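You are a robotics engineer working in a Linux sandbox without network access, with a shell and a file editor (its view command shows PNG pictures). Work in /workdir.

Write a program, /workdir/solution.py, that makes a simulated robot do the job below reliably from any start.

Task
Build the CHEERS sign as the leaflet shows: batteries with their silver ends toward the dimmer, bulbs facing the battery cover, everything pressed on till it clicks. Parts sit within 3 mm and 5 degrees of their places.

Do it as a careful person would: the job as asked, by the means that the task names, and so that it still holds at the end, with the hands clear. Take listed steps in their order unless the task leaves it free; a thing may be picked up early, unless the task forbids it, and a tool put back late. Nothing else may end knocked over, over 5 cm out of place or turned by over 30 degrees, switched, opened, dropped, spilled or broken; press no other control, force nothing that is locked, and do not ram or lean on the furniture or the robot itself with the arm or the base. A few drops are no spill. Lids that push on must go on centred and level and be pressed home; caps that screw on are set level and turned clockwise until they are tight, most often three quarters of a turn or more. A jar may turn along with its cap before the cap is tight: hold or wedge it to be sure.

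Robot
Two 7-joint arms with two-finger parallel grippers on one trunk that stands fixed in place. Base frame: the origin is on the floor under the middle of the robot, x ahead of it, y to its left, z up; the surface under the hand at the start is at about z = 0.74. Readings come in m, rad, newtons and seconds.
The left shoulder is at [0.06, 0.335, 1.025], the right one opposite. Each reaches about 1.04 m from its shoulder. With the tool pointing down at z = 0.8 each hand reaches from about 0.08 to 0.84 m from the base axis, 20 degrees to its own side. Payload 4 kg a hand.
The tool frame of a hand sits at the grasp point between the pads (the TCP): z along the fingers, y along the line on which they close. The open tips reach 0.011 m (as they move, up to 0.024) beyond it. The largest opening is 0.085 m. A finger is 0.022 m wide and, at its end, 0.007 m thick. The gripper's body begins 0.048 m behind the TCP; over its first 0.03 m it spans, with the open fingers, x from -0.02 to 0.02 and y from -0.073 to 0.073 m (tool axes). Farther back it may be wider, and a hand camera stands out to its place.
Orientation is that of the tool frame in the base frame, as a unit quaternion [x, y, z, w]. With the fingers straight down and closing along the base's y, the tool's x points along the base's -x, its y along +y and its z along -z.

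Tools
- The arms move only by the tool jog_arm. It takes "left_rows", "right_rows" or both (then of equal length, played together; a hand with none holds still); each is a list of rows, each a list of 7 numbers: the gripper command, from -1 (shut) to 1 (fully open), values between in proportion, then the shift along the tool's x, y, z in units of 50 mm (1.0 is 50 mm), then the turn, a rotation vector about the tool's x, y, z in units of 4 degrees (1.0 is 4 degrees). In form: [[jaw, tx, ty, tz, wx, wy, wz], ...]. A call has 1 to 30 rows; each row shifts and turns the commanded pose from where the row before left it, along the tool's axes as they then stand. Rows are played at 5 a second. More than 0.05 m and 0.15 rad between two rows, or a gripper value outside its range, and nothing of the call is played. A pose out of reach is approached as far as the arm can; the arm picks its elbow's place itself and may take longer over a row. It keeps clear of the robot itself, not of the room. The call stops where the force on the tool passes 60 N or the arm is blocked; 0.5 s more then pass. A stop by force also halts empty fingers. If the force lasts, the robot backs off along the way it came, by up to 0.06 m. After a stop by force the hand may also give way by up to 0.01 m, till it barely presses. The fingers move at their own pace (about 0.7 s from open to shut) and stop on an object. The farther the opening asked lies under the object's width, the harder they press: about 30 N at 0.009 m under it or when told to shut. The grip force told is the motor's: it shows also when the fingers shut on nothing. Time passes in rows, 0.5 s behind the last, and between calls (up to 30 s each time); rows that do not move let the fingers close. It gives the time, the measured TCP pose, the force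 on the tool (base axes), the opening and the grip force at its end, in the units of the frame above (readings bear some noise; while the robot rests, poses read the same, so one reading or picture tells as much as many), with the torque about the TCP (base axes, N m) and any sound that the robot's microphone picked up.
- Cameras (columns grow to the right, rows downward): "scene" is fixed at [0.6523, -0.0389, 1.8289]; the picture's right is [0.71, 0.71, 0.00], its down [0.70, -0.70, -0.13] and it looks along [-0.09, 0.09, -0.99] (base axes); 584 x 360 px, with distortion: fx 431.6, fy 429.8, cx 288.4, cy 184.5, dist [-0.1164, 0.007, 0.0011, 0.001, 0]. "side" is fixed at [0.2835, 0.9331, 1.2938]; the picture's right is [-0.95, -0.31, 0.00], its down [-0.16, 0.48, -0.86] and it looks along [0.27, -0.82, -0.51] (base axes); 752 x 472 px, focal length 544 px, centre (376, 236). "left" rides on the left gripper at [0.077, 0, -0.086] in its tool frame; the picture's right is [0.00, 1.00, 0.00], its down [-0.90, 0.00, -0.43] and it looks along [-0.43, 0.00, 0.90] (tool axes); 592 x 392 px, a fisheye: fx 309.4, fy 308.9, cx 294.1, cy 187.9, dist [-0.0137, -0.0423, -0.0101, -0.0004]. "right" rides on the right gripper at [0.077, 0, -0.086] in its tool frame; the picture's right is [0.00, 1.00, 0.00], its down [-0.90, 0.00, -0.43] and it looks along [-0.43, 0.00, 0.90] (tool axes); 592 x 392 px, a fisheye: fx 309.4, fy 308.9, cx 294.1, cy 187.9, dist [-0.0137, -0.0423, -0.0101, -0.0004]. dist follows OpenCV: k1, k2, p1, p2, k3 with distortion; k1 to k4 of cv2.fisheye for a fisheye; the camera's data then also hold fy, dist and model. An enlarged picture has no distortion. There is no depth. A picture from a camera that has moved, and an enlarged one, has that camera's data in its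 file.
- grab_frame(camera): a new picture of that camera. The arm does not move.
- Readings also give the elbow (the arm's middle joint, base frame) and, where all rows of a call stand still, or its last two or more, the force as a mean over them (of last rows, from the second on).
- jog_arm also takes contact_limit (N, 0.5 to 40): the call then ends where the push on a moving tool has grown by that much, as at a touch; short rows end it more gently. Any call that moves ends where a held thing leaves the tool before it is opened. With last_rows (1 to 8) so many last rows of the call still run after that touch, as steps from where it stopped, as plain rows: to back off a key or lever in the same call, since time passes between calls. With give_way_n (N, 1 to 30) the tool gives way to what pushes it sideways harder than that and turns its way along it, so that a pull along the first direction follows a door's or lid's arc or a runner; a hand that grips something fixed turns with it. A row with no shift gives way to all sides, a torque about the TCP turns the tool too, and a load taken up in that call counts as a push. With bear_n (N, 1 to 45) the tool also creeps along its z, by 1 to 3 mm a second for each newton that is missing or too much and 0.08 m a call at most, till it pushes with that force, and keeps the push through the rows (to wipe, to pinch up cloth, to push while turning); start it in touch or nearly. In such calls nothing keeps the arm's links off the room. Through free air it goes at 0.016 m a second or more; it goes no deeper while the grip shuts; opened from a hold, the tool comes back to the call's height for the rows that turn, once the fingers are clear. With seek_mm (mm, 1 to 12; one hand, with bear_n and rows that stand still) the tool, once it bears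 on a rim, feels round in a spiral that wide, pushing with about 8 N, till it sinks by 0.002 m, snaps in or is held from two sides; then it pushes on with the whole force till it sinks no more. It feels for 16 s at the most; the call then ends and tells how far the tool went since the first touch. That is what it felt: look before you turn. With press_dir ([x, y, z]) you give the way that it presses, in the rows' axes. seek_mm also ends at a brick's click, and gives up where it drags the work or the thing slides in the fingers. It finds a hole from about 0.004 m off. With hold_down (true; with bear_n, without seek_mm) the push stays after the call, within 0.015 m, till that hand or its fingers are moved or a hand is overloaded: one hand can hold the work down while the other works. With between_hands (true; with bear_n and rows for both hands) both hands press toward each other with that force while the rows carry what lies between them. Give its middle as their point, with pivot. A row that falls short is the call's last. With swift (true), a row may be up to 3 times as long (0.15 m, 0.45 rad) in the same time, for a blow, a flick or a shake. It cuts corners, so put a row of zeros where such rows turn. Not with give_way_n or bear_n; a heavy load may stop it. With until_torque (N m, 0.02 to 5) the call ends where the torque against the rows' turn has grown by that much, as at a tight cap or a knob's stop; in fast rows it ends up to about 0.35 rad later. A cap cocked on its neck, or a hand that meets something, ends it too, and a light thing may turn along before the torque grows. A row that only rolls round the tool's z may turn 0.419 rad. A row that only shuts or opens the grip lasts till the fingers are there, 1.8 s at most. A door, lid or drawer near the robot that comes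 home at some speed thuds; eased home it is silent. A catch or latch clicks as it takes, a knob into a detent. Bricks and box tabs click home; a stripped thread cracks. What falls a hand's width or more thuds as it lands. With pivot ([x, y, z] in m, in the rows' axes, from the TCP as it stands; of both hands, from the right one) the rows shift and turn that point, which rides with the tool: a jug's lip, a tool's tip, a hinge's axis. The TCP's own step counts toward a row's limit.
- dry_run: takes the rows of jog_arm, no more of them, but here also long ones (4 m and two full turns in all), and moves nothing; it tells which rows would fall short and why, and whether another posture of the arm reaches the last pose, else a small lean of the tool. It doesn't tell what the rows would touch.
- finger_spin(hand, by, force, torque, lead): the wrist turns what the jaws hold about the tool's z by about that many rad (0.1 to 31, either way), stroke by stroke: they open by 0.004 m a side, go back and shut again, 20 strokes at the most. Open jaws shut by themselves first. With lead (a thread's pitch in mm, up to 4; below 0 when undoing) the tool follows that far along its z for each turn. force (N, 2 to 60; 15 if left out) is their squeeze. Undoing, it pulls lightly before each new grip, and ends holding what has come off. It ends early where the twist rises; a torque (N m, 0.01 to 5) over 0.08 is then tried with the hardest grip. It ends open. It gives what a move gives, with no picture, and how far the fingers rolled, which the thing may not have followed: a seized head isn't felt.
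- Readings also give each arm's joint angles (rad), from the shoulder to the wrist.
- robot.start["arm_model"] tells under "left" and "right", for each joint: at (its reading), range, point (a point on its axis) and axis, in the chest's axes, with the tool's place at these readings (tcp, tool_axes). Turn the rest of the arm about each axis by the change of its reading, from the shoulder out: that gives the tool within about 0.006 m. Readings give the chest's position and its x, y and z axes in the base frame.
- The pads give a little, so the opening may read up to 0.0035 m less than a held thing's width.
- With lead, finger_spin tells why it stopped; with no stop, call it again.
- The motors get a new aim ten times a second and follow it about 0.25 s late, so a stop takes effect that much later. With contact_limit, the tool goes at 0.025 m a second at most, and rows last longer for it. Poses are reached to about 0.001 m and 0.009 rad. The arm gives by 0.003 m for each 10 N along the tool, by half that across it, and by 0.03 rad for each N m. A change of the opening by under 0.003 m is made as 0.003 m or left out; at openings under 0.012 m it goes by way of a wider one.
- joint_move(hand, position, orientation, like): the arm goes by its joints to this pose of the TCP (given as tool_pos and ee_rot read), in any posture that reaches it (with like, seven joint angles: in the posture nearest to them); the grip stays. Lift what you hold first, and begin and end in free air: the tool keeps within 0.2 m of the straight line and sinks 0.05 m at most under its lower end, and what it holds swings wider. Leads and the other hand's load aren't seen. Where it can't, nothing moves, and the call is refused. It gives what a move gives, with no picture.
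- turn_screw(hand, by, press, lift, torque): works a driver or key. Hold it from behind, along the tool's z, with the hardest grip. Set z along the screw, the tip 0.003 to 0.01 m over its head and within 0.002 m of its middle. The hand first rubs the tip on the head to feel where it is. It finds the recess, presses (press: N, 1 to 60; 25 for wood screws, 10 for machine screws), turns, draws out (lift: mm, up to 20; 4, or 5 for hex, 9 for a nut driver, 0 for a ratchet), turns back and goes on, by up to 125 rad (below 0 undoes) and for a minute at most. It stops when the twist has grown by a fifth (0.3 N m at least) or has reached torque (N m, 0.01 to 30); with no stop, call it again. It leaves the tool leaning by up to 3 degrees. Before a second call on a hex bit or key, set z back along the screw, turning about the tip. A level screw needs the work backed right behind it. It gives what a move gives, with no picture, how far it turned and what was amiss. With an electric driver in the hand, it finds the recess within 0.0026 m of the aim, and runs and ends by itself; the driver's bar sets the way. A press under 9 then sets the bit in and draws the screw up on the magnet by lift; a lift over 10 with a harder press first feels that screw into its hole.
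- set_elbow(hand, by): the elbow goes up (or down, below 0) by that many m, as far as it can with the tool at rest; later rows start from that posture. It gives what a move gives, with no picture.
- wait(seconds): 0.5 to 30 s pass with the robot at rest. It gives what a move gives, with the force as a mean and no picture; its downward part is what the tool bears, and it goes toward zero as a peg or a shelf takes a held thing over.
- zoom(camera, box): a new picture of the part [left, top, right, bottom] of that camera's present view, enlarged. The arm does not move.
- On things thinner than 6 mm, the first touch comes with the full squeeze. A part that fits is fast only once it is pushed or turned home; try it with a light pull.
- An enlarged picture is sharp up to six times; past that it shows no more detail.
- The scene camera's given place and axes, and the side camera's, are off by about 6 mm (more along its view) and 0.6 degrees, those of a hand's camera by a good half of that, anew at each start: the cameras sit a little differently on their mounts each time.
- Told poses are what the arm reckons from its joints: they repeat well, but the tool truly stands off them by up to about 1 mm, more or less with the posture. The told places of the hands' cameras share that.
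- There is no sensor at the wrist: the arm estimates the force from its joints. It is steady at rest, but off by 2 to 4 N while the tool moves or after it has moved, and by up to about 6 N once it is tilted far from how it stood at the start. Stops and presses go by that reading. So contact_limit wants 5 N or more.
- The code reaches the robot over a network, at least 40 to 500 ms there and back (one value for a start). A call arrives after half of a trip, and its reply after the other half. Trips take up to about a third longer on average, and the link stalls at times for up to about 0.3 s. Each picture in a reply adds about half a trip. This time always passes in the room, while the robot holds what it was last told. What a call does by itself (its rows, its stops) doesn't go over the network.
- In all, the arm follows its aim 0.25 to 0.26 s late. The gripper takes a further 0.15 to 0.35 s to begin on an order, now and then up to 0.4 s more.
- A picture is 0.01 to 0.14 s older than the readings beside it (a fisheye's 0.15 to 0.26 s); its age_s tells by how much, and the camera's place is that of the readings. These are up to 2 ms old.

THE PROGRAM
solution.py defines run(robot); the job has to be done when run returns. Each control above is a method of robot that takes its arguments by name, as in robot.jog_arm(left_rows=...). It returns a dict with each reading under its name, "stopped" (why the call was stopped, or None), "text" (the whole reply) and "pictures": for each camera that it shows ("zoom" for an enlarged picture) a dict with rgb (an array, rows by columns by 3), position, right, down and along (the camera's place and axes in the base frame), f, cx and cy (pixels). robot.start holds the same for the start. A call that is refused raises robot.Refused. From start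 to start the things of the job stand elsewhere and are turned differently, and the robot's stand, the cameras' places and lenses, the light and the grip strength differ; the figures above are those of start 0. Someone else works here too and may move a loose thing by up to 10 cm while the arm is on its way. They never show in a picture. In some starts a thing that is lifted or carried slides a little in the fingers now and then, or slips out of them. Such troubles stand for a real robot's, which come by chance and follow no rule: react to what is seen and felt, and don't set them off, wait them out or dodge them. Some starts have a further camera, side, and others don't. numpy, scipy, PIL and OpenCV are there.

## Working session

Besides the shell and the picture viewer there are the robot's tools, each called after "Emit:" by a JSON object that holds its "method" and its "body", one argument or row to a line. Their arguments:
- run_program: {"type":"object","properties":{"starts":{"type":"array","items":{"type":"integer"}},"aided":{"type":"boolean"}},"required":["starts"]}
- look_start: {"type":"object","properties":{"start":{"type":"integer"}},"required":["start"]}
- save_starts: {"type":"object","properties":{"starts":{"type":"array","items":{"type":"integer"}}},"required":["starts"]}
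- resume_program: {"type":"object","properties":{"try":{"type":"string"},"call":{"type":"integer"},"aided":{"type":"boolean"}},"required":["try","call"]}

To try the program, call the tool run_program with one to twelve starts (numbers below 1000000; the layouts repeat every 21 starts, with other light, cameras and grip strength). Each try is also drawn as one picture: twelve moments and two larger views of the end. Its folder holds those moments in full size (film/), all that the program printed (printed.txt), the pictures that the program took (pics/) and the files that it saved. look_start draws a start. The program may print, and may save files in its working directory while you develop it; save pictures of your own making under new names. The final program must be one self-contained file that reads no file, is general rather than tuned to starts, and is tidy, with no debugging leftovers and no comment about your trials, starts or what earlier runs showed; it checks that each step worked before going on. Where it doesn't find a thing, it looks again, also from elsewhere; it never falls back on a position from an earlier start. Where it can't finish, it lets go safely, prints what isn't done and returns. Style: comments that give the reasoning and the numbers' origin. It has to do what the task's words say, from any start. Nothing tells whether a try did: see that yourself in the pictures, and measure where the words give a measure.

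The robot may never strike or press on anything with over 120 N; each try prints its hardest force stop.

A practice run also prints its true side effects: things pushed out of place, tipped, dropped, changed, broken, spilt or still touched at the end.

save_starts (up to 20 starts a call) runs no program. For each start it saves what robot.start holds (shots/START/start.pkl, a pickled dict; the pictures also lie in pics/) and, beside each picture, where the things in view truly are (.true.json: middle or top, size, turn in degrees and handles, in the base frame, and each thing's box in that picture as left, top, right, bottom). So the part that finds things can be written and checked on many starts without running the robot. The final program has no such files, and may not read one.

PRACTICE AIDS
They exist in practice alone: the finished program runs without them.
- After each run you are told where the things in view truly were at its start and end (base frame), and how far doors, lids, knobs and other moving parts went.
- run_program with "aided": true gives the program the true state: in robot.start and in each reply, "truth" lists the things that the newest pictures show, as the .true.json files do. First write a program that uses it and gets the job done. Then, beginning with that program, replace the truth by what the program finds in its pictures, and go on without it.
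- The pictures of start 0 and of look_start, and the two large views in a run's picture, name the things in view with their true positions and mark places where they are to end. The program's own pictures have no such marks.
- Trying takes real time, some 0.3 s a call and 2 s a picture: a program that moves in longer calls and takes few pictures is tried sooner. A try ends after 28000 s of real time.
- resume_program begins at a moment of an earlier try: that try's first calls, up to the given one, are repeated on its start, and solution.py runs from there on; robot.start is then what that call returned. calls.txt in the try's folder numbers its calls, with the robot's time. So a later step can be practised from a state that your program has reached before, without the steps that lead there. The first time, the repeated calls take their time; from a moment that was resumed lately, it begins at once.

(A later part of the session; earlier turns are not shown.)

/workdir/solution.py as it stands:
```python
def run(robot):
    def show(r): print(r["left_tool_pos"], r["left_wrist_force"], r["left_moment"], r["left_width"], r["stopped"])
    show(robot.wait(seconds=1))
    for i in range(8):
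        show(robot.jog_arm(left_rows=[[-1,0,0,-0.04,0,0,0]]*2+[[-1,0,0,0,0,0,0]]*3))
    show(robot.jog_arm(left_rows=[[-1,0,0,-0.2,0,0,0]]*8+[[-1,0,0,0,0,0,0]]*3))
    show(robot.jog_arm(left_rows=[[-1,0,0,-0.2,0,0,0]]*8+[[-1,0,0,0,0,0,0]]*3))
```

```bash
cd /workdir && ls && wc -l src/*.py && cat build.sh && cat src/p1_geometry.py src/p2_shapes.py
```

```text
ba.py
build.sh
cal0_left.npy
cal0_left2.npy
colstats.pkl
dev.py
grid.py
lay.py
lib0.py
mont.py
mounts008.pkl
ortho.py
pics
runs
shots
solution.py
src
start0
stats.py
sv.py
t1.py
t10.py
t11.py
t12.py
t13.py
t14.py
t2.py
t3.py
t4.py
t5.py
t6.py
t7.py
t8.py
t9.py
truth.py
v
   94 src/exp_core.py
   80 src/p1_geometry.py
  171 src/p2_shapes.py
  337 src/p3_vision.py
  192 src/p4_table.py
  120 src/p5_arm.py
  353 src/p6_planner.py
  350 src/p7_job.py
   24 src/z_collect.py
   93 src/z_dev.py
 1814 total
cd /workdir; if [ "$1" = final ]; then cat src/p[0-9]_*.py > solution.py; else cat src/p[0-9]_*.py src/z_dev.py > solution.py; fi; python -c "import ast;ast.parse(open('solution.py').read())"; wc -l solution.py
import itertools
from dataclasses import dataclass, replace
from functools import lru_cache

import cv2
import numpy as np
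from scipy.spatial.transform import Rotation

# ------------------------------------------------------------------------------------------
# Poses. Lengths are in mm throughout, and a pose is a 4 x 4 matrix.
# ------------------------------------------------------------------------------------------

TABLE_Z = 740.0   # from the task; the base's height is measured again in the pictures
inv = np.linalg.inv


def shift(x=0.0, y=0.0, z=0.0):
    pose = np.eye(4)
    pose[:3, 3] = x, y, z
    return pose


def spin(axis, angle):
    """Rotation matrices about one coordinate axis, for an array of angles in rad."""
    i, j = (axis + 1) % 3, (axis + 2) % 3
    matrix = np.zeros(np.shape(angle) + (3, 3))
    matrix[..., axis, axis] = 1
    matrix[..., i, i] = matrix[..., j, j] = np.cos(angle)
    matrix[..., j, i] = np.sin(angle)
    matrix[..., i, j] = -np.sin(angle)
    return matrix


def turn(axis, degrees):
    pose = np.eye(4)
    pose[:3, :3] = spin("xyz".index(axis), np.radians(degrees))
    return pose


def twist(step):
    """The pose for three shifts in mm and a rotation vector in degrees."""
    pose = shift(*step[:3])
    pose[:3, :3] = Rotation.from_rotvec(step[3:], degrees=True).as_matrix()
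    return pose


def untwist(pose):
    return np.r_[pose[:3, 3], Rotation.from_matrix(pose[:3, :3]).as_rotvec(degrees=True)]


def carry(pose, points):
    """Points moved by one pose, or by each of a stack of poses."""
    return points @ np.swapaxes(pose[..., :3, :3], -1, -2) + pose[..., None, :3, 3]


def raised(pose, height):
    return shift(z=height) @ pose


def norm(vectors):
    return np.linalg.norm(vectors, axis=-1)


def angle(first, second):
    """Degrees between two unit vectors."""
    return np.degrees(np.arccos(np.clip(np.dot(first, second), -1, 1)))


def slant(tool):
    """Degrees between a tool's fingers and straight down."""
    return angle(tool[:3, 2], (0, 0, -1))


def heading(vector):
    return np.degrees(np.arctan2(vector[1], vector[0]))


DOWN = turn("y", 180)   # fingers straight down, closing along y, camera on the -x side


# ------------------------------------------------------------------------------------------
# The kit and the gripper. A shape is a list of convex solids (colour, corner points), listed
# from low z to high z. All sizes were measured in calibrated close-ups.
# ------------------------------------------------------------------------------------------

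TABLE, YELLOW, GREEN, BLUE, BLACK, BROWN, CREAM, GREY, TAN, BRASS, RED, UNKNOWN = range(12)


def block(xs, ys, zs):
    return np.array(list(itertools.product(xs, ys, zs)), float)


def bevelled(xs, ys, zs, bevel):
    inner = [(low + bevel, high - bevel) for low, high in (xs, ys, zs)]
    return np.vstack([block(xs, *inner[1:]), block(inner[0], ys, inner[2]), block(*inner[:2], zs)])


def arc(x, y, radius, first, last, steps):
    angles = np.radians(np.linspace(first, last, steps + 1))
    return list(zip(x + radius * np.cos(angles), y + radius * np.sin(angles)))


def prism(outline, axis, ends):
    return np.vstack([np.insert(np.array(outline, float), axis, end, axis=1) for end in ends])


def rod(axis, middle, radius, ends, steps=24):
    return prism(arc(*middle, radius, 0, 360, steps)[1:], axis, ends)


def skin(xs, ys, zs, spacing):
    """Points all over the faces of a box, for collision tests."""
    axes = [np.linspace(a, b, int(np.ceil(abs(b - a) / spacing)) + 1) for a, b in (xs, ys, zs)]
    points = np.stack(np.meshgrid(*axes), -1).reshape(-1, 3)
    return points[((points == points.min(0)) | (points == points.max(0))).any(1)]


BODY = (-8.5, 9)   # a figure's front and back


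def strokes(*paths):
    """A letter's body: mitred strokes, 12 wide, along paths of (x, z)."""
    solids = []
    for path in map(np.array, paths):
        along = np.diff(path, axis=0) / norm(np.diff(path, axis=0))[:, None]
        across = np.vstack([along[0], along, along[-1]]) @ [[0, 1], [-1, 0]]
        mitre = across[:-1] + across[1:]
        mitre *= 12 / norm(mitre)[:, None] ** 2
        for i in range(len(path) - 1):
            quad = np.vstack([path[i:i + 2] + mitre[i:i + 2], path[i:i + 2] - mitre[i:i + 2]])
            solids.append((YELLOW, prism(quad, 1, BODY)))
    return solids


# A figure stands on its foot at z = 0 and has its bulbs on the -y face.
FOOT = [(BLACK, bevelled((-23.5, 23.5), (-11.5, 11.5), (0, 14), 0.3))]
FIGURES = {
    "C": strokes([(19, 70), *arc(-2, 56, 14, 90, 180, 3), *arc(-2, 34, 14, 180, 270, 3), (19, 20)]),
    "H": strokes([(-16, 14), (-16, 76)], [(16, 14), (16, 76)], [(-16, 45), (16, 45)]),
    "E": strokes([(19, 70), (-16, 70), (-16, 20), (19, 20)], [(-16, 45), (13, 45)]),
    "R": strokes([(-16, 14), (-16, 70), *arc(2, 57, 13, 90, -90, 5), (-16, 44)],
                 [(2, 44), (16, 22), (16, 14)]),
    "S": strokes([(19, 70), *arc(-3, 57.5, 12.5, 90, 270, 5), *arc(3, 32.5, 12.5, 90, -90, 5),
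                  (-19, 20)]),
    "shamrock": [(GREEN, block((-4.5, 4.5), BODY, (14, 54))),
                 (GREEN, block((-7, 7), BODY, (42, 55))),
                 *[(GREEN, rod(1, leaf, 10.4, BODY, 16))
                   for leaf in ((-12, 44.5), (12, 44.5), (0, 62.5))]],
}

# The base: x runs toward the dimmer, y from the battery holders to the figures' sockets.
BASE_TOP = 26.0
SOCKETS = [(54 * (i - 3.5), 27) for i in range(8)]
HOLDERS = [(-43 + 58 * i, -24) for i in (-1, 0, 1)]
DIMMER = (130, -24)


def base_solids():
    solids = [(BROWN, bevelled((-225, 225), (-50, 50), (0, BASE_TOP), 1.0)),
              (BRASS, rod(2, DIMMER, 20.1, (26, 26.05), 48))]
    for x, y in SOCKETS:
        solids.append((BLACK, block((x - 24.5, x + 24.5), (y - 12.5, y + 12.5), (26, 26.05))))
        solids += [(UNKNOWN, rod(2, (x + side, y), 2.3, (26, 36), 6)) for side in (-9.5, 9.5)]
    for x, y in HOLDERS:
        solids.append((BLACK, block((x - 29, x + 29), (y - 11.5, y + 11.5), (26, 30))))
        for end in (-1, 1):
            solids.append((BLACK, block((x + 26 * end, x + 29 * end), (y - 11.5, y + 11.5), (30, 45))))
            solids += [(BLACK, block((x + 14 * end, x + 26 * end), (y + 7.5 * side, y + 11 * side),
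                                     (30, 41))) for side in (-1, 1)]
    return solids + [(UNKNOWN, rod(2, DIMMER, 3, (26, 37), 12))]


SHAPES = {
    **{name: FOOT + body for name, body in FIGURES.items()},
    "battery": [(BLUE, rod(2, (0, 0), 7, (-24.7, 11))), (GREY, rod(2, (0, 0), 7, (11, 24)))],
    "cover": [(BLACK, bevelled((-92, 92), (-15.5, 15.5), (0, 23), 0.4))],
    "knob": [(GREY, rod(2, (0, 0), 11.3, (0, 16.5))), (CREAM, rod(2, (0, 0), 11.15, (16.5, 17.2)))],
    "base": base_solids(),
    "rest": [(TAN, block((-125, 125), (-10.5, 10.5), (0, 6)))],
    # An A3 board that leans back by 27 degrees, in strips so that a relief can follow its slope.
    "leaflet": [(UNKNOWN, carry(turn("x", -27), block((-215, 215), (-3, 6), (z, z + 30))))
                for z in range(0, 300, 30)],
}
CORNERS = {kind: np.vstack([points for _, points in solids]) for kind, solids in SHAPES.items()}
BOUNDS = {kind: np.c_[points.min(0), points.max(0)] for kind, points in CORNERS.items()}


def lying(kind, *turns):
    """Poses in which a thing rests on the plane z = 0, with its middle over the origin."""
    poses = [pose @ shift(*-BOUNDS[kind].mean(1)) for pose in turns]
    return [raised(pose, -carry(pose, CORNERS[kind])[:, 2].min()) for pose in poses]


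# A figure lies at 92 degrees, not 90, because its foot is thicker than its body.
UPRIGHT = np.eye(4)
RESTS = {
    **{kind: lying(kind, UPRIGHT, turn("x", 92), turn("x", -92), turn("y", 91), turn("y", -91))
       for kind in FIGURES},
    "battery": lying("battery", turn("y", 90)),
    **{kind: lying(kind, UPRIGHT) for kind in ("cover", "knob", "base", "rest")},
}
# Degrees after which a thing that is turned about its z looks, and fits, the same again.
SYMMETRY = {"knob": 15, "cover": 180, "rest": 180}
# Reversed like this, a thing has the same outline, but its silver end or its bulbs change sides.
REVERSALS = {"battery": shift(z=-13.7) @ turn("x", 180), "H": turn("z", 180), "shamrock": turn("z", 180)}
BULB_LINES = {"H": [(x, z) for x in (-16, 16) for z in range(20, 71, 2)],
              "shamrock": [(x + dx, z + dz) for x, z in ((-12, 44.5), (12, 44.5), (0, 62.5))
                           for dx in (-3, 0, 3) for dz in (-3, 0, 3)]}


def twins(kind):
    return [turn("z", yaw) for yaw in range(0, 360, SYMMETRY.get(kind, 360))]


@dataclass(eq=False)
class Thing:
    kind: str
    pose: np.ndarray
    seat: np.ndarray = None   # once it is fitted: its pose in the base's frame
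    sided: float = 0          # how firmly pictures have told it from its reversal

    @property
    def middle(self):
        return carry(self.pose, BOUNDS[self.kind].mean(1))[0]

    @property
    def bottom(self):
        return carry(self.pose, CORNERS[self.kind])[:, 2].min()


def fingertip(opening):
    """How far the tips reach past the TCP: the fingers swing on links 59.3 long."""
    return np.sqrt(59.3 ** 2 - (opening / 2 - 5) ** 2) - 35


def finger_boxes(opening, tip):
    """Pads and their backing, as (xs, ys, zs) in the tool's frame."""
    return [((-11, 11), (side * (opening / 2 + inner), side * (opening / 2 + outer)), zs)
            for side in (-1, 1)
            for inner, outer, zs in ((0, 7.5, (tip - 38, tip)), (7.5, 13.5, (tip - 45, tip - 6)))]


def hand_boxes(opening, tip):
    """The rest of the gripper: knuckles, palm, wrist, camera, and the boxes on the wrist."""
    knuckles = [((-18, 18), (side * min(opening / 2, 22), side * (opening / 2 + 32)), (-95, tip - 42))
                for side in (-1, 1)]
    return knuckles + [((-20, 20), (-42, 42), (-95, -48)), ((-40, 40), (-40, 40), (-200, -92)),
                       ((63, 99), (-15, 15), (-118, -82)), ((-57, -35), (-16, 16), (-124, -84)),
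                       ((35, 80), (-45, 45), (-165, -140))]
```

```bash
cd /workdir && cat src/p3_vision.py
```

```text
# ------------------------------------------------------------------------------------------
# Seeing. The shapes are drawn into a picture and compared with it: coarsely by their colours,
# then finely by their edges.
# ------------------------------------------------------------------------------------------

# Typical colours as red, green and blue relative to the table's, in the order of the names.
SHADES = np.array([(0.9, 0.9, 0.9), (1.03, 0.82, 0.27), (0.26, 0.67, 0.39), (0.29, 0.41, 0.68),
                   (0.22, 0.22, 0.21), (0.43, 0.31, 0.24), (1.15, 1.14, 1.11), (0.7, 0.7, 0.68),
                   (0.85, 0.68, 0.46), (0.91, 0.75, 0.38), (0.5, 0.15, 0.13), (1, 1, 1)])
# The colour by which each kind is looked for.
SOUGHT = {YELLOW: ("C", "H", "E", "R", "S"), GREEN: ("shamrock",), BLUE: ("battery",),
          TAN: ("rest",), BLACK: ("cover",), CREAM: ("knob",)}


def tones(rgb):
    """Brightness, which shadows change and so counts less, and two hues, which they leave."""
    red, green, blue = np.moveaxis(np.log(rgb + 0.03), -1, 0)
    return np.stack([0.2 * (red + green + blue), red - blue, green - (red + blue) / 2], -1)


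def balanced(rgb):
    """The picture divided by the table's colour, which takes out cast, exposure and vignette."""
    rgb = rgb.astype(np.float32)
    small = cv2.resize(rgb, None, fx=0.125, fy=0.125, interpolation=cv2.INTER_AREA)
    light, pale = small.mean(2), np.ptp(small, axis=2) < 0.3 * small.max(2)
    if pale.sum() < 50:
        return rgb / max(rgb.max(), 1)
    table = pale & (light > 0.75 * np.percentile(light[pale], 90))
    white = np.median(small[table], 0)
    table &= np.ptp(small / white, axis=2) < 0.12
    weight = cv2.GaussianBlur(table.astype(np.float32), (0, 0), 7)[..., None]
    local = (cv2.GaussianBlur(small * table[..., None], (0, 0), 7) + 0.02 * white) / (weight + 0.02)
    return rgb / cv2.resize(np.maximum(local, 1), rgb.shape[1::-1])


def classify(rgb):
    """A colour name for each pixel. Glare adds white and shadow darkens, but neither changes the
    hue: red is at -24 degrees, brown -8, tan 4, yellow 12, green 110 and blue -170."""
    red, green, blue = np.moveaxis(cv2.GaussianBlur(rgb, (0, 0), 1.0), -1, 0)
    light, warm, lime = (red + green + blue) / 3, red - blue, green - (red + blue) / 2
    hue = np.digitize(np.degrees(np.arctan2(lime, warm)), (-70, -17, -1.5, 6.5, 50, 150))
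    vivid = np.array([BLUE, RED, BROWN, TAN, YELLOW, GREEN, BLUE], np.uint8)[hue]
    # Yellow has to be strong, since a letter also tints the table in its gaps.
    strength = np.array([0.15, 0.4, 0.09, 0.25, 0.4, 0.15, 0.15])[hue]
    # Grey is deep shadow, or black with glare on it. Cream is 7 to 25 % lighter than the table round it.
    neutral = np.array([BLACK, GREY, TABLE], np.uint8)[np.digitize(light, (0.36, 0.5))]
    around = cv2.medianBlur(np.clip(200 * light, 0, 200).astype(np.uint8), 81) / 200
    neutral[light > 1.06 * np.maximum(around, 0.8)] = CREAM
    return np.where(np.hypot(warm, lime) > 0.04 + strength * light, vivid, neutral)


def grown(mask, pixels):
    disc = cv2.getStructuringElement(cv2.MORPH_ELLIPSE, (2 * pixels + 1, 2 * pixels + 1))
    return cv2.dilate(mask.astype(np.uint8), disc) > 0


def fill(canvas, outline, value):
    cv2.fillConvexPoly(canvas, np.round(outline * 16).astype(np.int32), value, shift=4)


class View:
    """One enlarged (so undistorted) picture from a hand's camera."""

    def __init__(self, picture, tool, mount, blinds):
        """The camera is taken to ride on the tool's pose, so that what it measures is true relative
        to the fingers in any posture. blinds are the robot's own solids."""
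        self.tool, self.mount = tool, mount
        self.focal, self.centre = picture["f"], np.array([picture["cx"], picture["cy"]])
        self.rgb = balanced(picture["rgb"])
        self.colours = classify(self.rgb)
        blind = np.zeros_like(self.colours)
        for _, _, outline in self.silhouettes([(UNKNOWN, solid) for solid in blinds], np.eye(4)):
            fill(blind, outline, 1)
        self.blind = grown(blind, 3)
        self.fringe = grown(np.pad(self.blind[1:-1, 1:-1], 1, constant_values=True), 4)

    @property
    def camera(self):
        return self.tool @ self.mount.pose

    def distance(self, thing):
        return norm(thing.middle - self.camera[:3, 3])

    def pixels(self, points, pose=UPRIGHT):
        local = carry(inv(self.camera) @ pose, points)
        return self.focal * local[:, :2] / np.maximum(local[:, 2:], 1) + self.centre

    def ray(self, pixel):
        return self.camera[:3, :3] @ np.r_[(pixel - self.centre) / self.focal, 1]

    def ground(self, pixel, height):
        """Where a pixel's ray meets a level plane."""
        ray = self.ray(pixel)
        return self.camera[:3, 3] + ray * (height - self.camera[2, 3]) / min(ray[2], -1e-3)

    def read(self, image, pixels, outside):
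        column, row = np.round(pixels).astype(int).T
        inside = (column >= 0) & (row >= 0) & (column < image.shape[1]) & (row < image.shape[0])
        return np.where(inside, image[row * inside, column * inside], outside)

    def shows_whole(self, thing):
        return not self.read(self.fringe, self.pixels(thing_skin(thing.kind), thing.pose), True).any()

    def silhouettes(self, solids, pose):
        """Colour, corners and pixels of each solid's outline, the hindmost solid first."""
        seen_from = inv(self.camera) @ pose
        below = inv(seen_from)[2, 3] < solids[0][1][:, 2].max()
        for colour, corners in solids[::-1] if below else solids:
            # What lies less than 25 mm ahead of the lens is cut off.
            depth = corners @ seen_from[2, :3] + seen_from[2, 3] - 25
            front = depth > 0
            if not front.any():
                continue
            if not front.all():
                share = depth[front, None] / (depth[front, None] - depth[~front])
                cuts = corners[front, None] + share[..., None] * (corners[~front] - corners[front, None])
                corners = np.vstack([corners[front], cuts.reshape(-1, 3)])
            local = carry(seen_from, corners)
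            pixels = self.focal * local[:, :2] / local[:, 2:] + self.centre
            hull = cv2.convexHull(pixels.astype(np.float32), returnPoints=False).ravel()
            yield colour, corners[hull], pixels[hull]

    def drawing(self, things):
        """The colour that each pixel should have, and the index of the thing that it shows."""
        base = next((thing for thing in things if thing.kind == "base"), None)

        def layer(thing):
            if thing is base or thing.kind == "rest":
                return (2 if thing is base else 0), 0
            behind = False
            if base:   # the base hides what lies beyond the face of it that is turned away
                point, eye = carry(inv(base.pose), np.array([thing.middle, self.camera[:3, 3]]))
                nearest = np.clip(point, (-225, -50, 0), (225, 50, BASE_TOP))
                behind = (eye - nearest) @ (point - nearest) < 0
            return (1 if behind else 3), -self.distance(thing)

        colours, owners = np.zeros_like(self.colours), np.full_like(self.colours, 255)
        for thing in sorted(things, key=layer):
            for colour, _, outline in self.silhouettes(SHAPES[thing.kind], thing.pose):
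                fill(colours, outline, colour)
                fill(owners, outline, things.index(thing))
        colours[self.blind], owners[self.blind] = UNKNOWN, 254
        return colours, owners

    def rim(self, thing, things, drawing):
        """Points every 2 mm along the thing's visible edges, with the edges' outward normals in
        the picture and the step in tone that is expected across them."""
        found = [(np.zeros((0, 3)), np.zeros((0, 2)), np.zeros(0, int))]
        for colour, corners, pixels in self.silhouettes(SHAPES[thing.kind], thing.pose):
            sides, steps = np.roll(corners, -1, 0) - corners, np.roll(pixels, -1, 0) - pixels
            run = np.r_[0, np.cumsum(norm(sides))]
            marks = np.arange(1, run[-1], 2.0)
            side = np.searchsorted(run, marks) - 1
            points = corners[side] + sides[side] * ((marks - run[side]) / norm(sides[side]))[:, None]
            normals = steps[side] @ [[0, -1], [1, 0]] / (norm(steps[side])[:, None] + 1e-9)
            found.append((points, normals, np.full(len(side), colour)))
        points, normals, inner = map(np.concatenate, zip(*found))
        colours, owners = drawing
        pixels = self.pixels(points, thing.pose)
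        outer = self.read(colours, pixels + 2.5 * normals, UNKNOWN)
        keep = ((self.read(colours, pixels - 2 * normals, UNKNOWN) == inner) & (inner != UNKNOWN)
                & (self.read(owners, pixels - 2 * normals, 255) == things.index(thing))
                & (outer != inner) & (outer != UNKNOWN)
                & ~((inner == GREY) & (outer == TABLE)))   # grey on the table looks like shadow
        return points[keep], normals[keep], tones(SHADES[inner[keep]]) - tones(SHADES[outer[keep]])

    def edges(self, pixels, normals, contrast, span):
        """How far along its normal each edge truly lies, within span pixels; nan if unseen."""
        if not len(pixels):
            return np.zeros(0)
        steps = np.arange(-span - 3, span + 4)
        grid = (pixels[:, None] + steps[:, None] * normals[:, None]).astype(np.float32)
        along = (normals @ [[0, 1], [-1, 0]]).astype(np.float32)[:, None]
        profile = sum(cv2.remap(self.rgb, grid + k * along, None, cv2.INTER_LINEAR,
                                borderMode=cv2.BORDER_REPLICATE) for k in (-1, 0, 1)) / 3
        tone = np.einsum("nsc,nc->ns", tones(profile), contrast) / norm(contrast)[:, None] ** 2
        drop = tone[:, 1:-5] + tone[:, 2:-4] - tone[:, 4:-2] - tone[:, 5:-1]
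        best = np.argmax(np.sqrt(np.maximum(drop, 0)) * (1 - 0.3 * (steps[3:-3] / span) ** 2), 1)
        # The fraction of a pixel comes from the plain colours: the logarithm would bias it.
        rows = np.arange(len(pixels))
        window = profile[rows[:, None], best[:, None] + np.arange(7)]
        slope = np.einsum("nsc,nc->ns", np.diff(window, axis=1), window[:, -1] - window[:, 0])
        slope = np.maximum(slope, 1e-6) ** 2
        offset = best - span + slope @ np.arange(-2.5, 3) / slope.sum(1)
        return np.where(drop[rows, best] > 0.4, offset, np.nan)

    def judge(self, thing, things):
        """The share of the thing that is in sight, and how well the picture bears it out (0..1)."""
        colours, owners = drawing = self.drawing(things)
        mine = owners == things.index(thing)
        probes = self.pixels(skin(*BOUNDS[thing.kind], 12), thing.pose)
        in_sight = np.isin(self.read(owners, probes, 254), (255, things.index(thing))).mean()
        points, normals, contrast = self.rim(thing, things, drawing)
        if len(points) < 8:
            return 0.0, 0.0
        pixels = self.pixels(points, thing.pose)
        slack = 1 + 0.8 * self.focal / self.distance(thing)
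        on_edge = np.mean(abs(self.edges(pixels, normals, contrast, int(slack) + 2)) < slack)
        # Its colours must be where they are drawn, and not in its gaps: a C also fits on an E.
        box = np.zeros_like(colours)
        for _, _, outline in self.silhouettes([(UNKNOWN, block(*BOUNDS[thing.kind]))], thing.pose):
            fill(box, outline, 1)
        telling = mine & ~np.isin(colours, (GREY, UNKNOWN, BRASS))
        spilt = (box > 0) & (owners == 255) & (self.colours == YELLOW)
        alike = (self.colours == colours) | (self.colours == GREY) & (colours == BLACK)
        coloured = (telling & alike).sum() / max((telling | spilt).sum(), 1)
        return in_sight, min(coloured, on_edge + 0.15)

    def silver_ridge(self, pose):
        """How much lighter than both its flanks a battery's silver end is: 0.1 to 1 if it is
        there, and about 0 for the bare table, even in a shadow."""
        across = np.cross(pose[:3, 2], pose[:3, 3] - self.camera[:3, 3])
        offsets = np.arange(-9, 9.1, 0.5)[:, None] * across / norm(across)
        grid = np.array([self.pixels(pose[:3, 3] + z * pose[:3, 2] + offsets) for z in range(14, 23)])
        if self.read(self.blind, grid[:, 10:-10].reshape(-1, 2), True).any():
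            return np.nan
        light = np.log(np.median(cv2.remap(self.rgb.mean(2), grid.astype(np.float32), None, cv2.INTER_LINEAR,
                                           borderMode=cv2.BORDER_REPLICATE), 0) + 0.03)
        flanks = np.maximum(np.minimum.accumulate(light), np.minimum.accumulate(light[::-1])[::-1])
        return (light - flanks)[7:-7].max()

    def right_way_round(self, thing):
        """For the kinds in REVERSALS: 1 if the marking is where the pose has it, -1 if it is on
        the other side, 0 if this view doesn't tell."""
        if thing.kind == "battery":
            lead = self.silver_ridge(thing.pose) - self.silver_ridge(thing.pose @ REVERSALS["battery"])
            return int(lead > 0.06) - int(lead < -0.06)
        # A figure's back is plain, while bulbs dot its front.
        eye = carry(inv(thing.pose), self.camera[:3, 3])[0] - (0, 0, 45)
        facing = -eye[1] / norm(eye)
        face = np.array([(x, BODY[int(facing < 0)], z) for x, z in BULB_LINES[thing.kind]])
        pixels = self.pixels(face, thing.pose)
        if abs(facing) < 0.3 or self.read(self.blind, pixels, True).mean() > 0.3:
            return 0
        own = self.read(self.colours, pixels, UNKNOWN) == FIGURES[thing.kind][0][0]
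        dotted = 1 - own[~self.read(self.blind, pixels, True)].mean()
        return int(np.sign(facing)) * (int(dotted > 0.15) - int(dotted < 0.05))


@dataclass
class Freedom:
    """Lets adjust() move an item's pose; spread is the expected error along and about the
    axes of frame, in mm and degrees."""
    item: object
    frame: np.ndarray
    spread: tuple


def sliding(thing, mm=20.0, degrees=20.0):
    return Freedom(thing, shift(*thing.middle), (mm, mm, 0, 0, 0, degrees))


def adjust(views, things, freedoms, spans):
    """Move poses till their edges lie on the pictures' edges, seeking these over ever smaller
    spans (in mm). Returns the mean miss in pixels, with misses capped at 2."""
    starts = [freedom.item.pose for freedom in freedoms]
    spread = np.concatenate([freedom.spread for freedom in freedoms]).astype(float)
    free = np.flatnonzero(spread)
    movers = [freedom.item for freedom in freedoms if freedom.item in things]

    def apply(values):
        steps = np.zeros(len(spread))
        steps[free] = values * spread[free]
        for freedom, start, step in zip(freedoms, starts, steps.reshape(-1, 6)):
            freedom.item.pose = freedom.frame @ twist(step) @ inv(freedom.frame) @ start

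    def misses(values):
        apply(values)
        return np.concatenate([(view.pixels(points, thing.pose) * normals).sum(1) - found
                               for view, thing, points, normals, found, _ in matches])

    values = np.zeros(len(free))
    for span in spans:
        matches = []
        for view in views:
            drawing = view.drawing(things)
            for thing in movers:
                points, normals, contrast = view.rim(thing, things, drawing)
                pixels = view.pixels(points, thing.pose)
                reach = int(np.clip(span * view.focal / view.distance(thing), 2, 60))
                found = (pixels * normals).sum(1) + view.edges(pixels, normals, contrast, reach)
                matches.append((view, thing, points, normals, found, np.full(len(found), reach)))
        scale = np.maximum(0.7, np.concatenate([match[-1] for match in matches]) / 4)
        miss = misses(values)
        seen = np.isfinite(miss)
        slopes = np.array([misses(values + 1e-4 * step) - miss for step in np.eye(len(free))]).T[seen] * 1e4
        change = np.zeros(len(free))
        for _ in range(6):
            # Neighbouring points err alike, so each counts as if it were three times as noisy.
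            weight = 1 / (scale[seen] ** 2 + (miss[seen] + slopes @ change) ** 2) / 9
            change = -np.linalg.solve(slopes.T * weight @ slopes + np.eye(len(free)),
                                      slopes.T * weight @ miss[seen] + values)
        values = values + change
        miss = misses(values)
    return np.fmin(abs(miss), 2).mean() if len(miss) else 2.0


def best_matches(view, evidence, blob, kinds):
    """Things of these kinds, in any resting pose, that cover a blob of pixels; the best first.
    evidence names each pixel's colour, or UNKNOWN where that tells nothing."""
    rows, columns = np.nonzero(blob)
    centre = np.array([columns.mean(), rows.mean()])
    spot = view.ground(centre, TABLE_Z + 12)
    length = np.ptp(BOUNDS[kinds[0]], axis=1).max()
    size = view.focal * length / norm(spot - view.camera[:3, 3])
    zoom = 40 / size   # the thing is drawn some 40 pixels long, on a square of 80
    margin = int(np.clip(zoom * max(np.ptp(rows), np.ptp(columns)) / 2 - 10, 8, 40))
    side = 80 + 2 * margin
    patch = cv2.warpAffine(evidence, np.c_[zoom * np.eye(2), side / 2 - zoom * centre], (side, side),
                           flags=cv2.INTER_NEAREST, borderValue=UNKNOWN)
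    names = sorted({colour for colour, _ in SHAPES[kinds[0]]} - {GREY, UNKNOWN})
    votes = np.dstack([np.where(patch == name, 1, np.where(patch == UNKNOWN, -0.1, -1))
                       for name in names]).astype(np.float32)

    def trial(kind, rest, yaw, at):
        pose = shift(at[0], at[1], TABLE_Z) @ turn("z", yaw) @ rest
        middle = Thing(kind, pose).middle
        origin = view.pixels(middle)[0]
        sketch = np.zeros((80, 80), np.uint8)
        for colour, _, outline in view.silhouettes(SHAPES[kind], pose):
            fill(sketch, zoom * (outline - origin) + 40, colour)
        template = np.dstack([sketch == name for name in names]).astype(np.float32)
        _, score, _, where = cv2.minMaxLoc(cv2.matchTemplate(votes, template, cv2.TM_CCORR))
        return score, kind, rest, yaw, view.ground(centre + (np.array(where) - margin) / zoom, middle[2])

    def score(result):
        return result[0]

    coarse = [max((trial(kind, rest, yaw, spot) for yaw in range(0, SYMMETRY.get(kind, 360), 12)),
                  key=score)
              for kind in kinds for rest in RESTS[kind]]
    fine = [max((trial(kind, rest, yaw + more, at) for more in range(-9, 10, 3)), key=score)
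            for _, kind, rest, yaw, at in sorted(coarse, key=score)[-6:]]
    return [Thing(kind, shift(at[0], at[1], TABLE_Z) @ turn("z", yaw) @ rest)
            for _, kind, rest, yaw, at in sorted(fine, key=score, reverse=True)]
```

```bash
cd /workdir && cat src/p4_table.py
```

```text
def sighted_leaflet(first, second, base):
    """The leaflet, from its print as matched between two views; None if it isn't seen."""
    sift = cv2.SIFT_create(3000)
    (marks_1, looks_1), (marks_2, looks_2) = (
        sift.detectAndCompute(np.clip(180 * view.rgb.mean(2), 0, 255).astype(np.uint8),
                              (~view.blind).astype(np.uint8)) for view in (first, second))
    if min(len(marks_1), len(marks_2)) < 2:
        return None
    points = []
    for match, runner_up in cv2.BFMatcher().knnMatch(looks_1, looks_2, k=2):
        if match.distance < 0.8 * runner_up.distance:
            eyes = np.array([view.camera[:3, 3] for view in (first, second)])
            rays = np.array([first.ray(marks_1[match.queryIdx].pt), second.ray(marks_2[match.trainIdx].pt)])
            lengths = np.linalg.lstsq(np.c_[rays[0], -rays[1]], eyes[1] - eyes[0])[0]
            ends = eyes + lengths[:, None] * rays
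            if norm(ends[0] - ends[1]) < 3:
                points.append(ends.mean(0) - base.pose[:3, 3])
    # It stands behind the base, and is the only thing there that is higher than the parts.
    x, y, z = np.reshape(points, (-1, 3)).T
    foot = x - z * np.tan(np.radians(27))
    keep = (z > 35) & (z < 280) & (foot > 120) & (foot < 450) & (abs(y) < 400)
    for tolerance in (50, 25, 12):
        if keep.sum() < 12:
            return None
        line = np.polyfit(y[keep], foot[keep], 1)
        keep &= abs(np.polyval(line, y) - foot) < tolerance
    level = y + line[0] * z * np.tan(np.radians(27))
    middle = np.percentile(level[keep], (1, 99)).mean()
    return Thing("leaflet", shift(*base.pose[:2, 3], TABLE_Z) @ shift(np.polyval(line, middle), middle)
                 @ turn("z", -90 - np.degrees(np.arctan(line[0]))))


class Table:
    """What is known about the things on the table. Every picture brings it up to date."""

    # The least and greatest area, in mm2, of a blob that is followed up: from about a third of
    # the thing's own, to several things in a heap. Large cream blobs are just light on the table.
    AREAS = {TAN: (1500, 9000), YELLOW: (400, 15000), GREEN: (350, 6000), BLUE: (180, 2500),
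             BLACK: (2200, 16000), CREAM: (170, 700)}
    # Matches as View.judge() gives them: a right pose scores about 0.9, a wrong one under 0.5.
    SURE, LIKELY = 0.8, 0.6

    def __init__(self):
        self.things = []
        self.base = None
        self.carried = None   # the thing that is in a hand

    def loose(self, kind=None):
        return [thing for thing in self.things if thing.kind in PINCHES and thing.seat is None
                and kind in (None, thing.kind)]

    def carry_fitted(self):
        for thing in self.things:
            if thing.seat is not None:
                thing.pose = self.base.pose @ thing.seat

    def find_base(self, view):
        """Take the base from a view that shows all of it. Returns whether it was there."""
        for blob in self.blobs(view, view.colours == BROWN, (8000, 70000), whole=False)[:3]:
            base = best_matches(view, np.where(view.blind, UNKNOWN, view.colours).astype(np.uint8),
                                blob, ("base",))[0]
            scene = [base] + [replace(thing, pose=base.pose @ thing.seat)
                              for thing in self.things if thing.seat is not None]
            adjust([view], scene, [Freedom(base, shift(*base.middle), (30, 30, 5, 0, 0, 10))],
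                   (15, 10, 6, 3, 2))
            in_sight, match = view.judge(base, scene)
            if in_sight > 0.7 and match > self.LIKELY:
                if self.base is None:
                    self.base = base
                    self.things.append(base)
                self.base.pose = raised(base.pose, TABLE_Z - base.pose[2, 3])
                self.carry_fitted()
                return True
        return False

    def follow_base(self, view):
        """Measure the base again where it shows. Returns False if it has gone from its place."""
        if view.judge(self.base, self.things)[0] < 0.08 or view.distance(self.base) > 600:
            return True
        before = self.base.pose
        adjust([view], self.things, [sliding(self.base, 3, 1)], (6, 3, 1.5, 1))
        in_sight, match = view.judge(self.base, self.things)
        if match < self.LIKELY:
            self.base.pose = before
        self.carry_fitted()
        return match > 0.4 or in_sight < 0.2

    def update(self, view):
        """Measure the loose things in sight, forget those that have gone, and add new ones."""
        for thing in sorted(self.things, key=view.distance):
            if (thing.kind in ("base", "leaflet") or thing.seat is not None or thing is self.carried
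                    or not self.well_placed(view, thing.middle)
                    or view.judge(thing, self.things)[0] < 0.7):
                continue
            self.measure(view, thing)
            match = view.judge(thing, self.things)[1]
            if match < self.LIKELY or match < self.SURE and view.shows_whole(thing):
                self.things.remove(thing)
        for colour, kinds in SOUGHT.items():
            self.discover(view, colour, kinds)

    @staticmethod
    def well_placed(view, point):
        """Near enough, and seen steeply enough, to tell a part by its outline."""
        line = view.camera[:3, 3] - point
        return norm(line) < 600 and line[2] > 0.6 * norm(line)

    def measure(self, view, thing):
        """A thing lies flat on what is under it. One picture tells heights badly, so only one that
        is perched on something, or fits poorly, may take another height and slope."""
        perched = self.settle(view, thing)
        miss = adjust([view], self.things, [sliding(thing)], (6, 3, 1.5, 1))
        if view.distance(thing) < 280 and thing.kind != "rest" and (perched or miss > 1):
            before, middle = thing.pose, thing.middle
            roll = 0 if thing.kind == "battery" else 8
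            frame = shift(*middle) @ turn("z", heading(before[:3, 2]))
            better = adjust([view], self.things, [Freedom(thing, frame, (8, 8, 6, roll, 8, 8))],
                            (4, 3, 1.5, 1))
            if better > 0.75 * miss or angle(thing.pose[2, :3], before[2, :3]) < 4:
                thing.pose = before
            self.set_height(view, thing, max(thing.bottom, TABLE_Z))
        if thing.kind in REVERSALS:   # the nearer a view, the more its word counts
            thing.sided += view.right_way_round(thing) * (200 / view.distance(thing)) ** 2
            if thing.sided < 0:
                thing.pose, thing.sided = thing.pose @ REVERSALS[thing.kind], -thing.sided

    def settle(self, view, thing):
        """Put a thing on the table, or on the base or the cell rest if it would reach into them.
        Returns whether it is on one of these two."""
        floor = 0
        for support in self.things:
            if support.kind in ("base", "rest") and thing.kind != "rest":
                points = carry(inv(support.pose) @ thing.pose, thing_skin(thing.kind))
                if (abs(points[:, :2]) < BOUNDS[support.kind][:2, 1] - 3).all(1).mean() > 0.12:
                    floor = max(floor, BASE_TOP if support is self.base else BOUNDS["rest"][2, 1])
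        self.set_height(view, thing, TABLE_Z + floor)
        return floor > 0

    @staticmethod
    def set_height(view, thing, bottom):
        """Move a thing along the line of sight, so that it keeps its place in the picture."""
        line = view.camera[:3, 3] - thing.middle
        thing.pose = shift(*line * (bottom - thing.bottom) / line[2]) @ thing.pose

    def blobs(self, view, mask, areas, whole=True):
        """Patches of a mask that lie on the table, the largest first."""
        mask = cv2.morphologyEx(mask.astype(np.uint8), cv2.MORPH_OPEN, np.ones((3, 3)))
        _, labels, stats, centres = cv2.connectedComponentsWithStats(mask)
        found = []
        for label in 1 + np.argsort(-stats[1:, cv2.CC_STAT_AREA]):
            spot = view.ground(centres[label], TABLE_Z + 12)
            area = stats[label, cv2.CC_STAT_AREA] * (norm(spot - view.camera[:3, 3]) / view.focal) ** 2
            if areas[0] < area < areas[1] and (self.base is None or self.covers(spot)):
                blob = labels == label
                if not whole or self.well_placed(view, spot) and not (blob & view.fringe).any():
                    found.append(blob)
        return found

    def covers(self, point):
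        """The table's top reaches about 350 before the base and 660 to each side. What stands
        more than 380 behind it is out of reach, and no part of the kit."""
        x, y = point[:2] - self.base.pose[:2, 3]
        return -340 < x < 380 and abs(y) < 640

    def discover(self, view, colour, kinds):
        tried = np.zeros_like(view.blind)
        for _ in range(12):
            drawn, owners = view.drawing(self.things)
            # What is drawn is explained, unless it is the base or the rest with something on it.
            beneath = [i for i, thing in enumerate(self.things) if thing.kind in ("base", "rest")]
            covered = (np.isin(owners, beneath) & ~grown(np.isin(drawn, (BRASS, UNKNOWN)), 2)
                       & ~grown(drawn == colour, 2) & (view.colours != drawn))
            evidence = np.where(grown(owners != 255, 2) & ~covered, UNKNOWN, view.colours).astype(np.uint8)
            blobs = self.blobs(view, (evidence == colour) & ~tried, self.AREAS[colour])
            if not blobs:
                return
            best, best_match = None, self.LIKELY
            for thing in best_matches(view, evidence, blobs[0], kinds)[:4]:
                self.things.append(thing)
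                self.measure(view, thing)
                in_sight, match = view.judge(thing, self.things)
                self.things.remove(thing)
                if in_sight > 0.6 and match > best_match:
                    best, best_match = thing, match
                if best_match > 0.88:
                    break
            if best:
                self.things.append(best)
            else:
                tried |= blobs[0]
```

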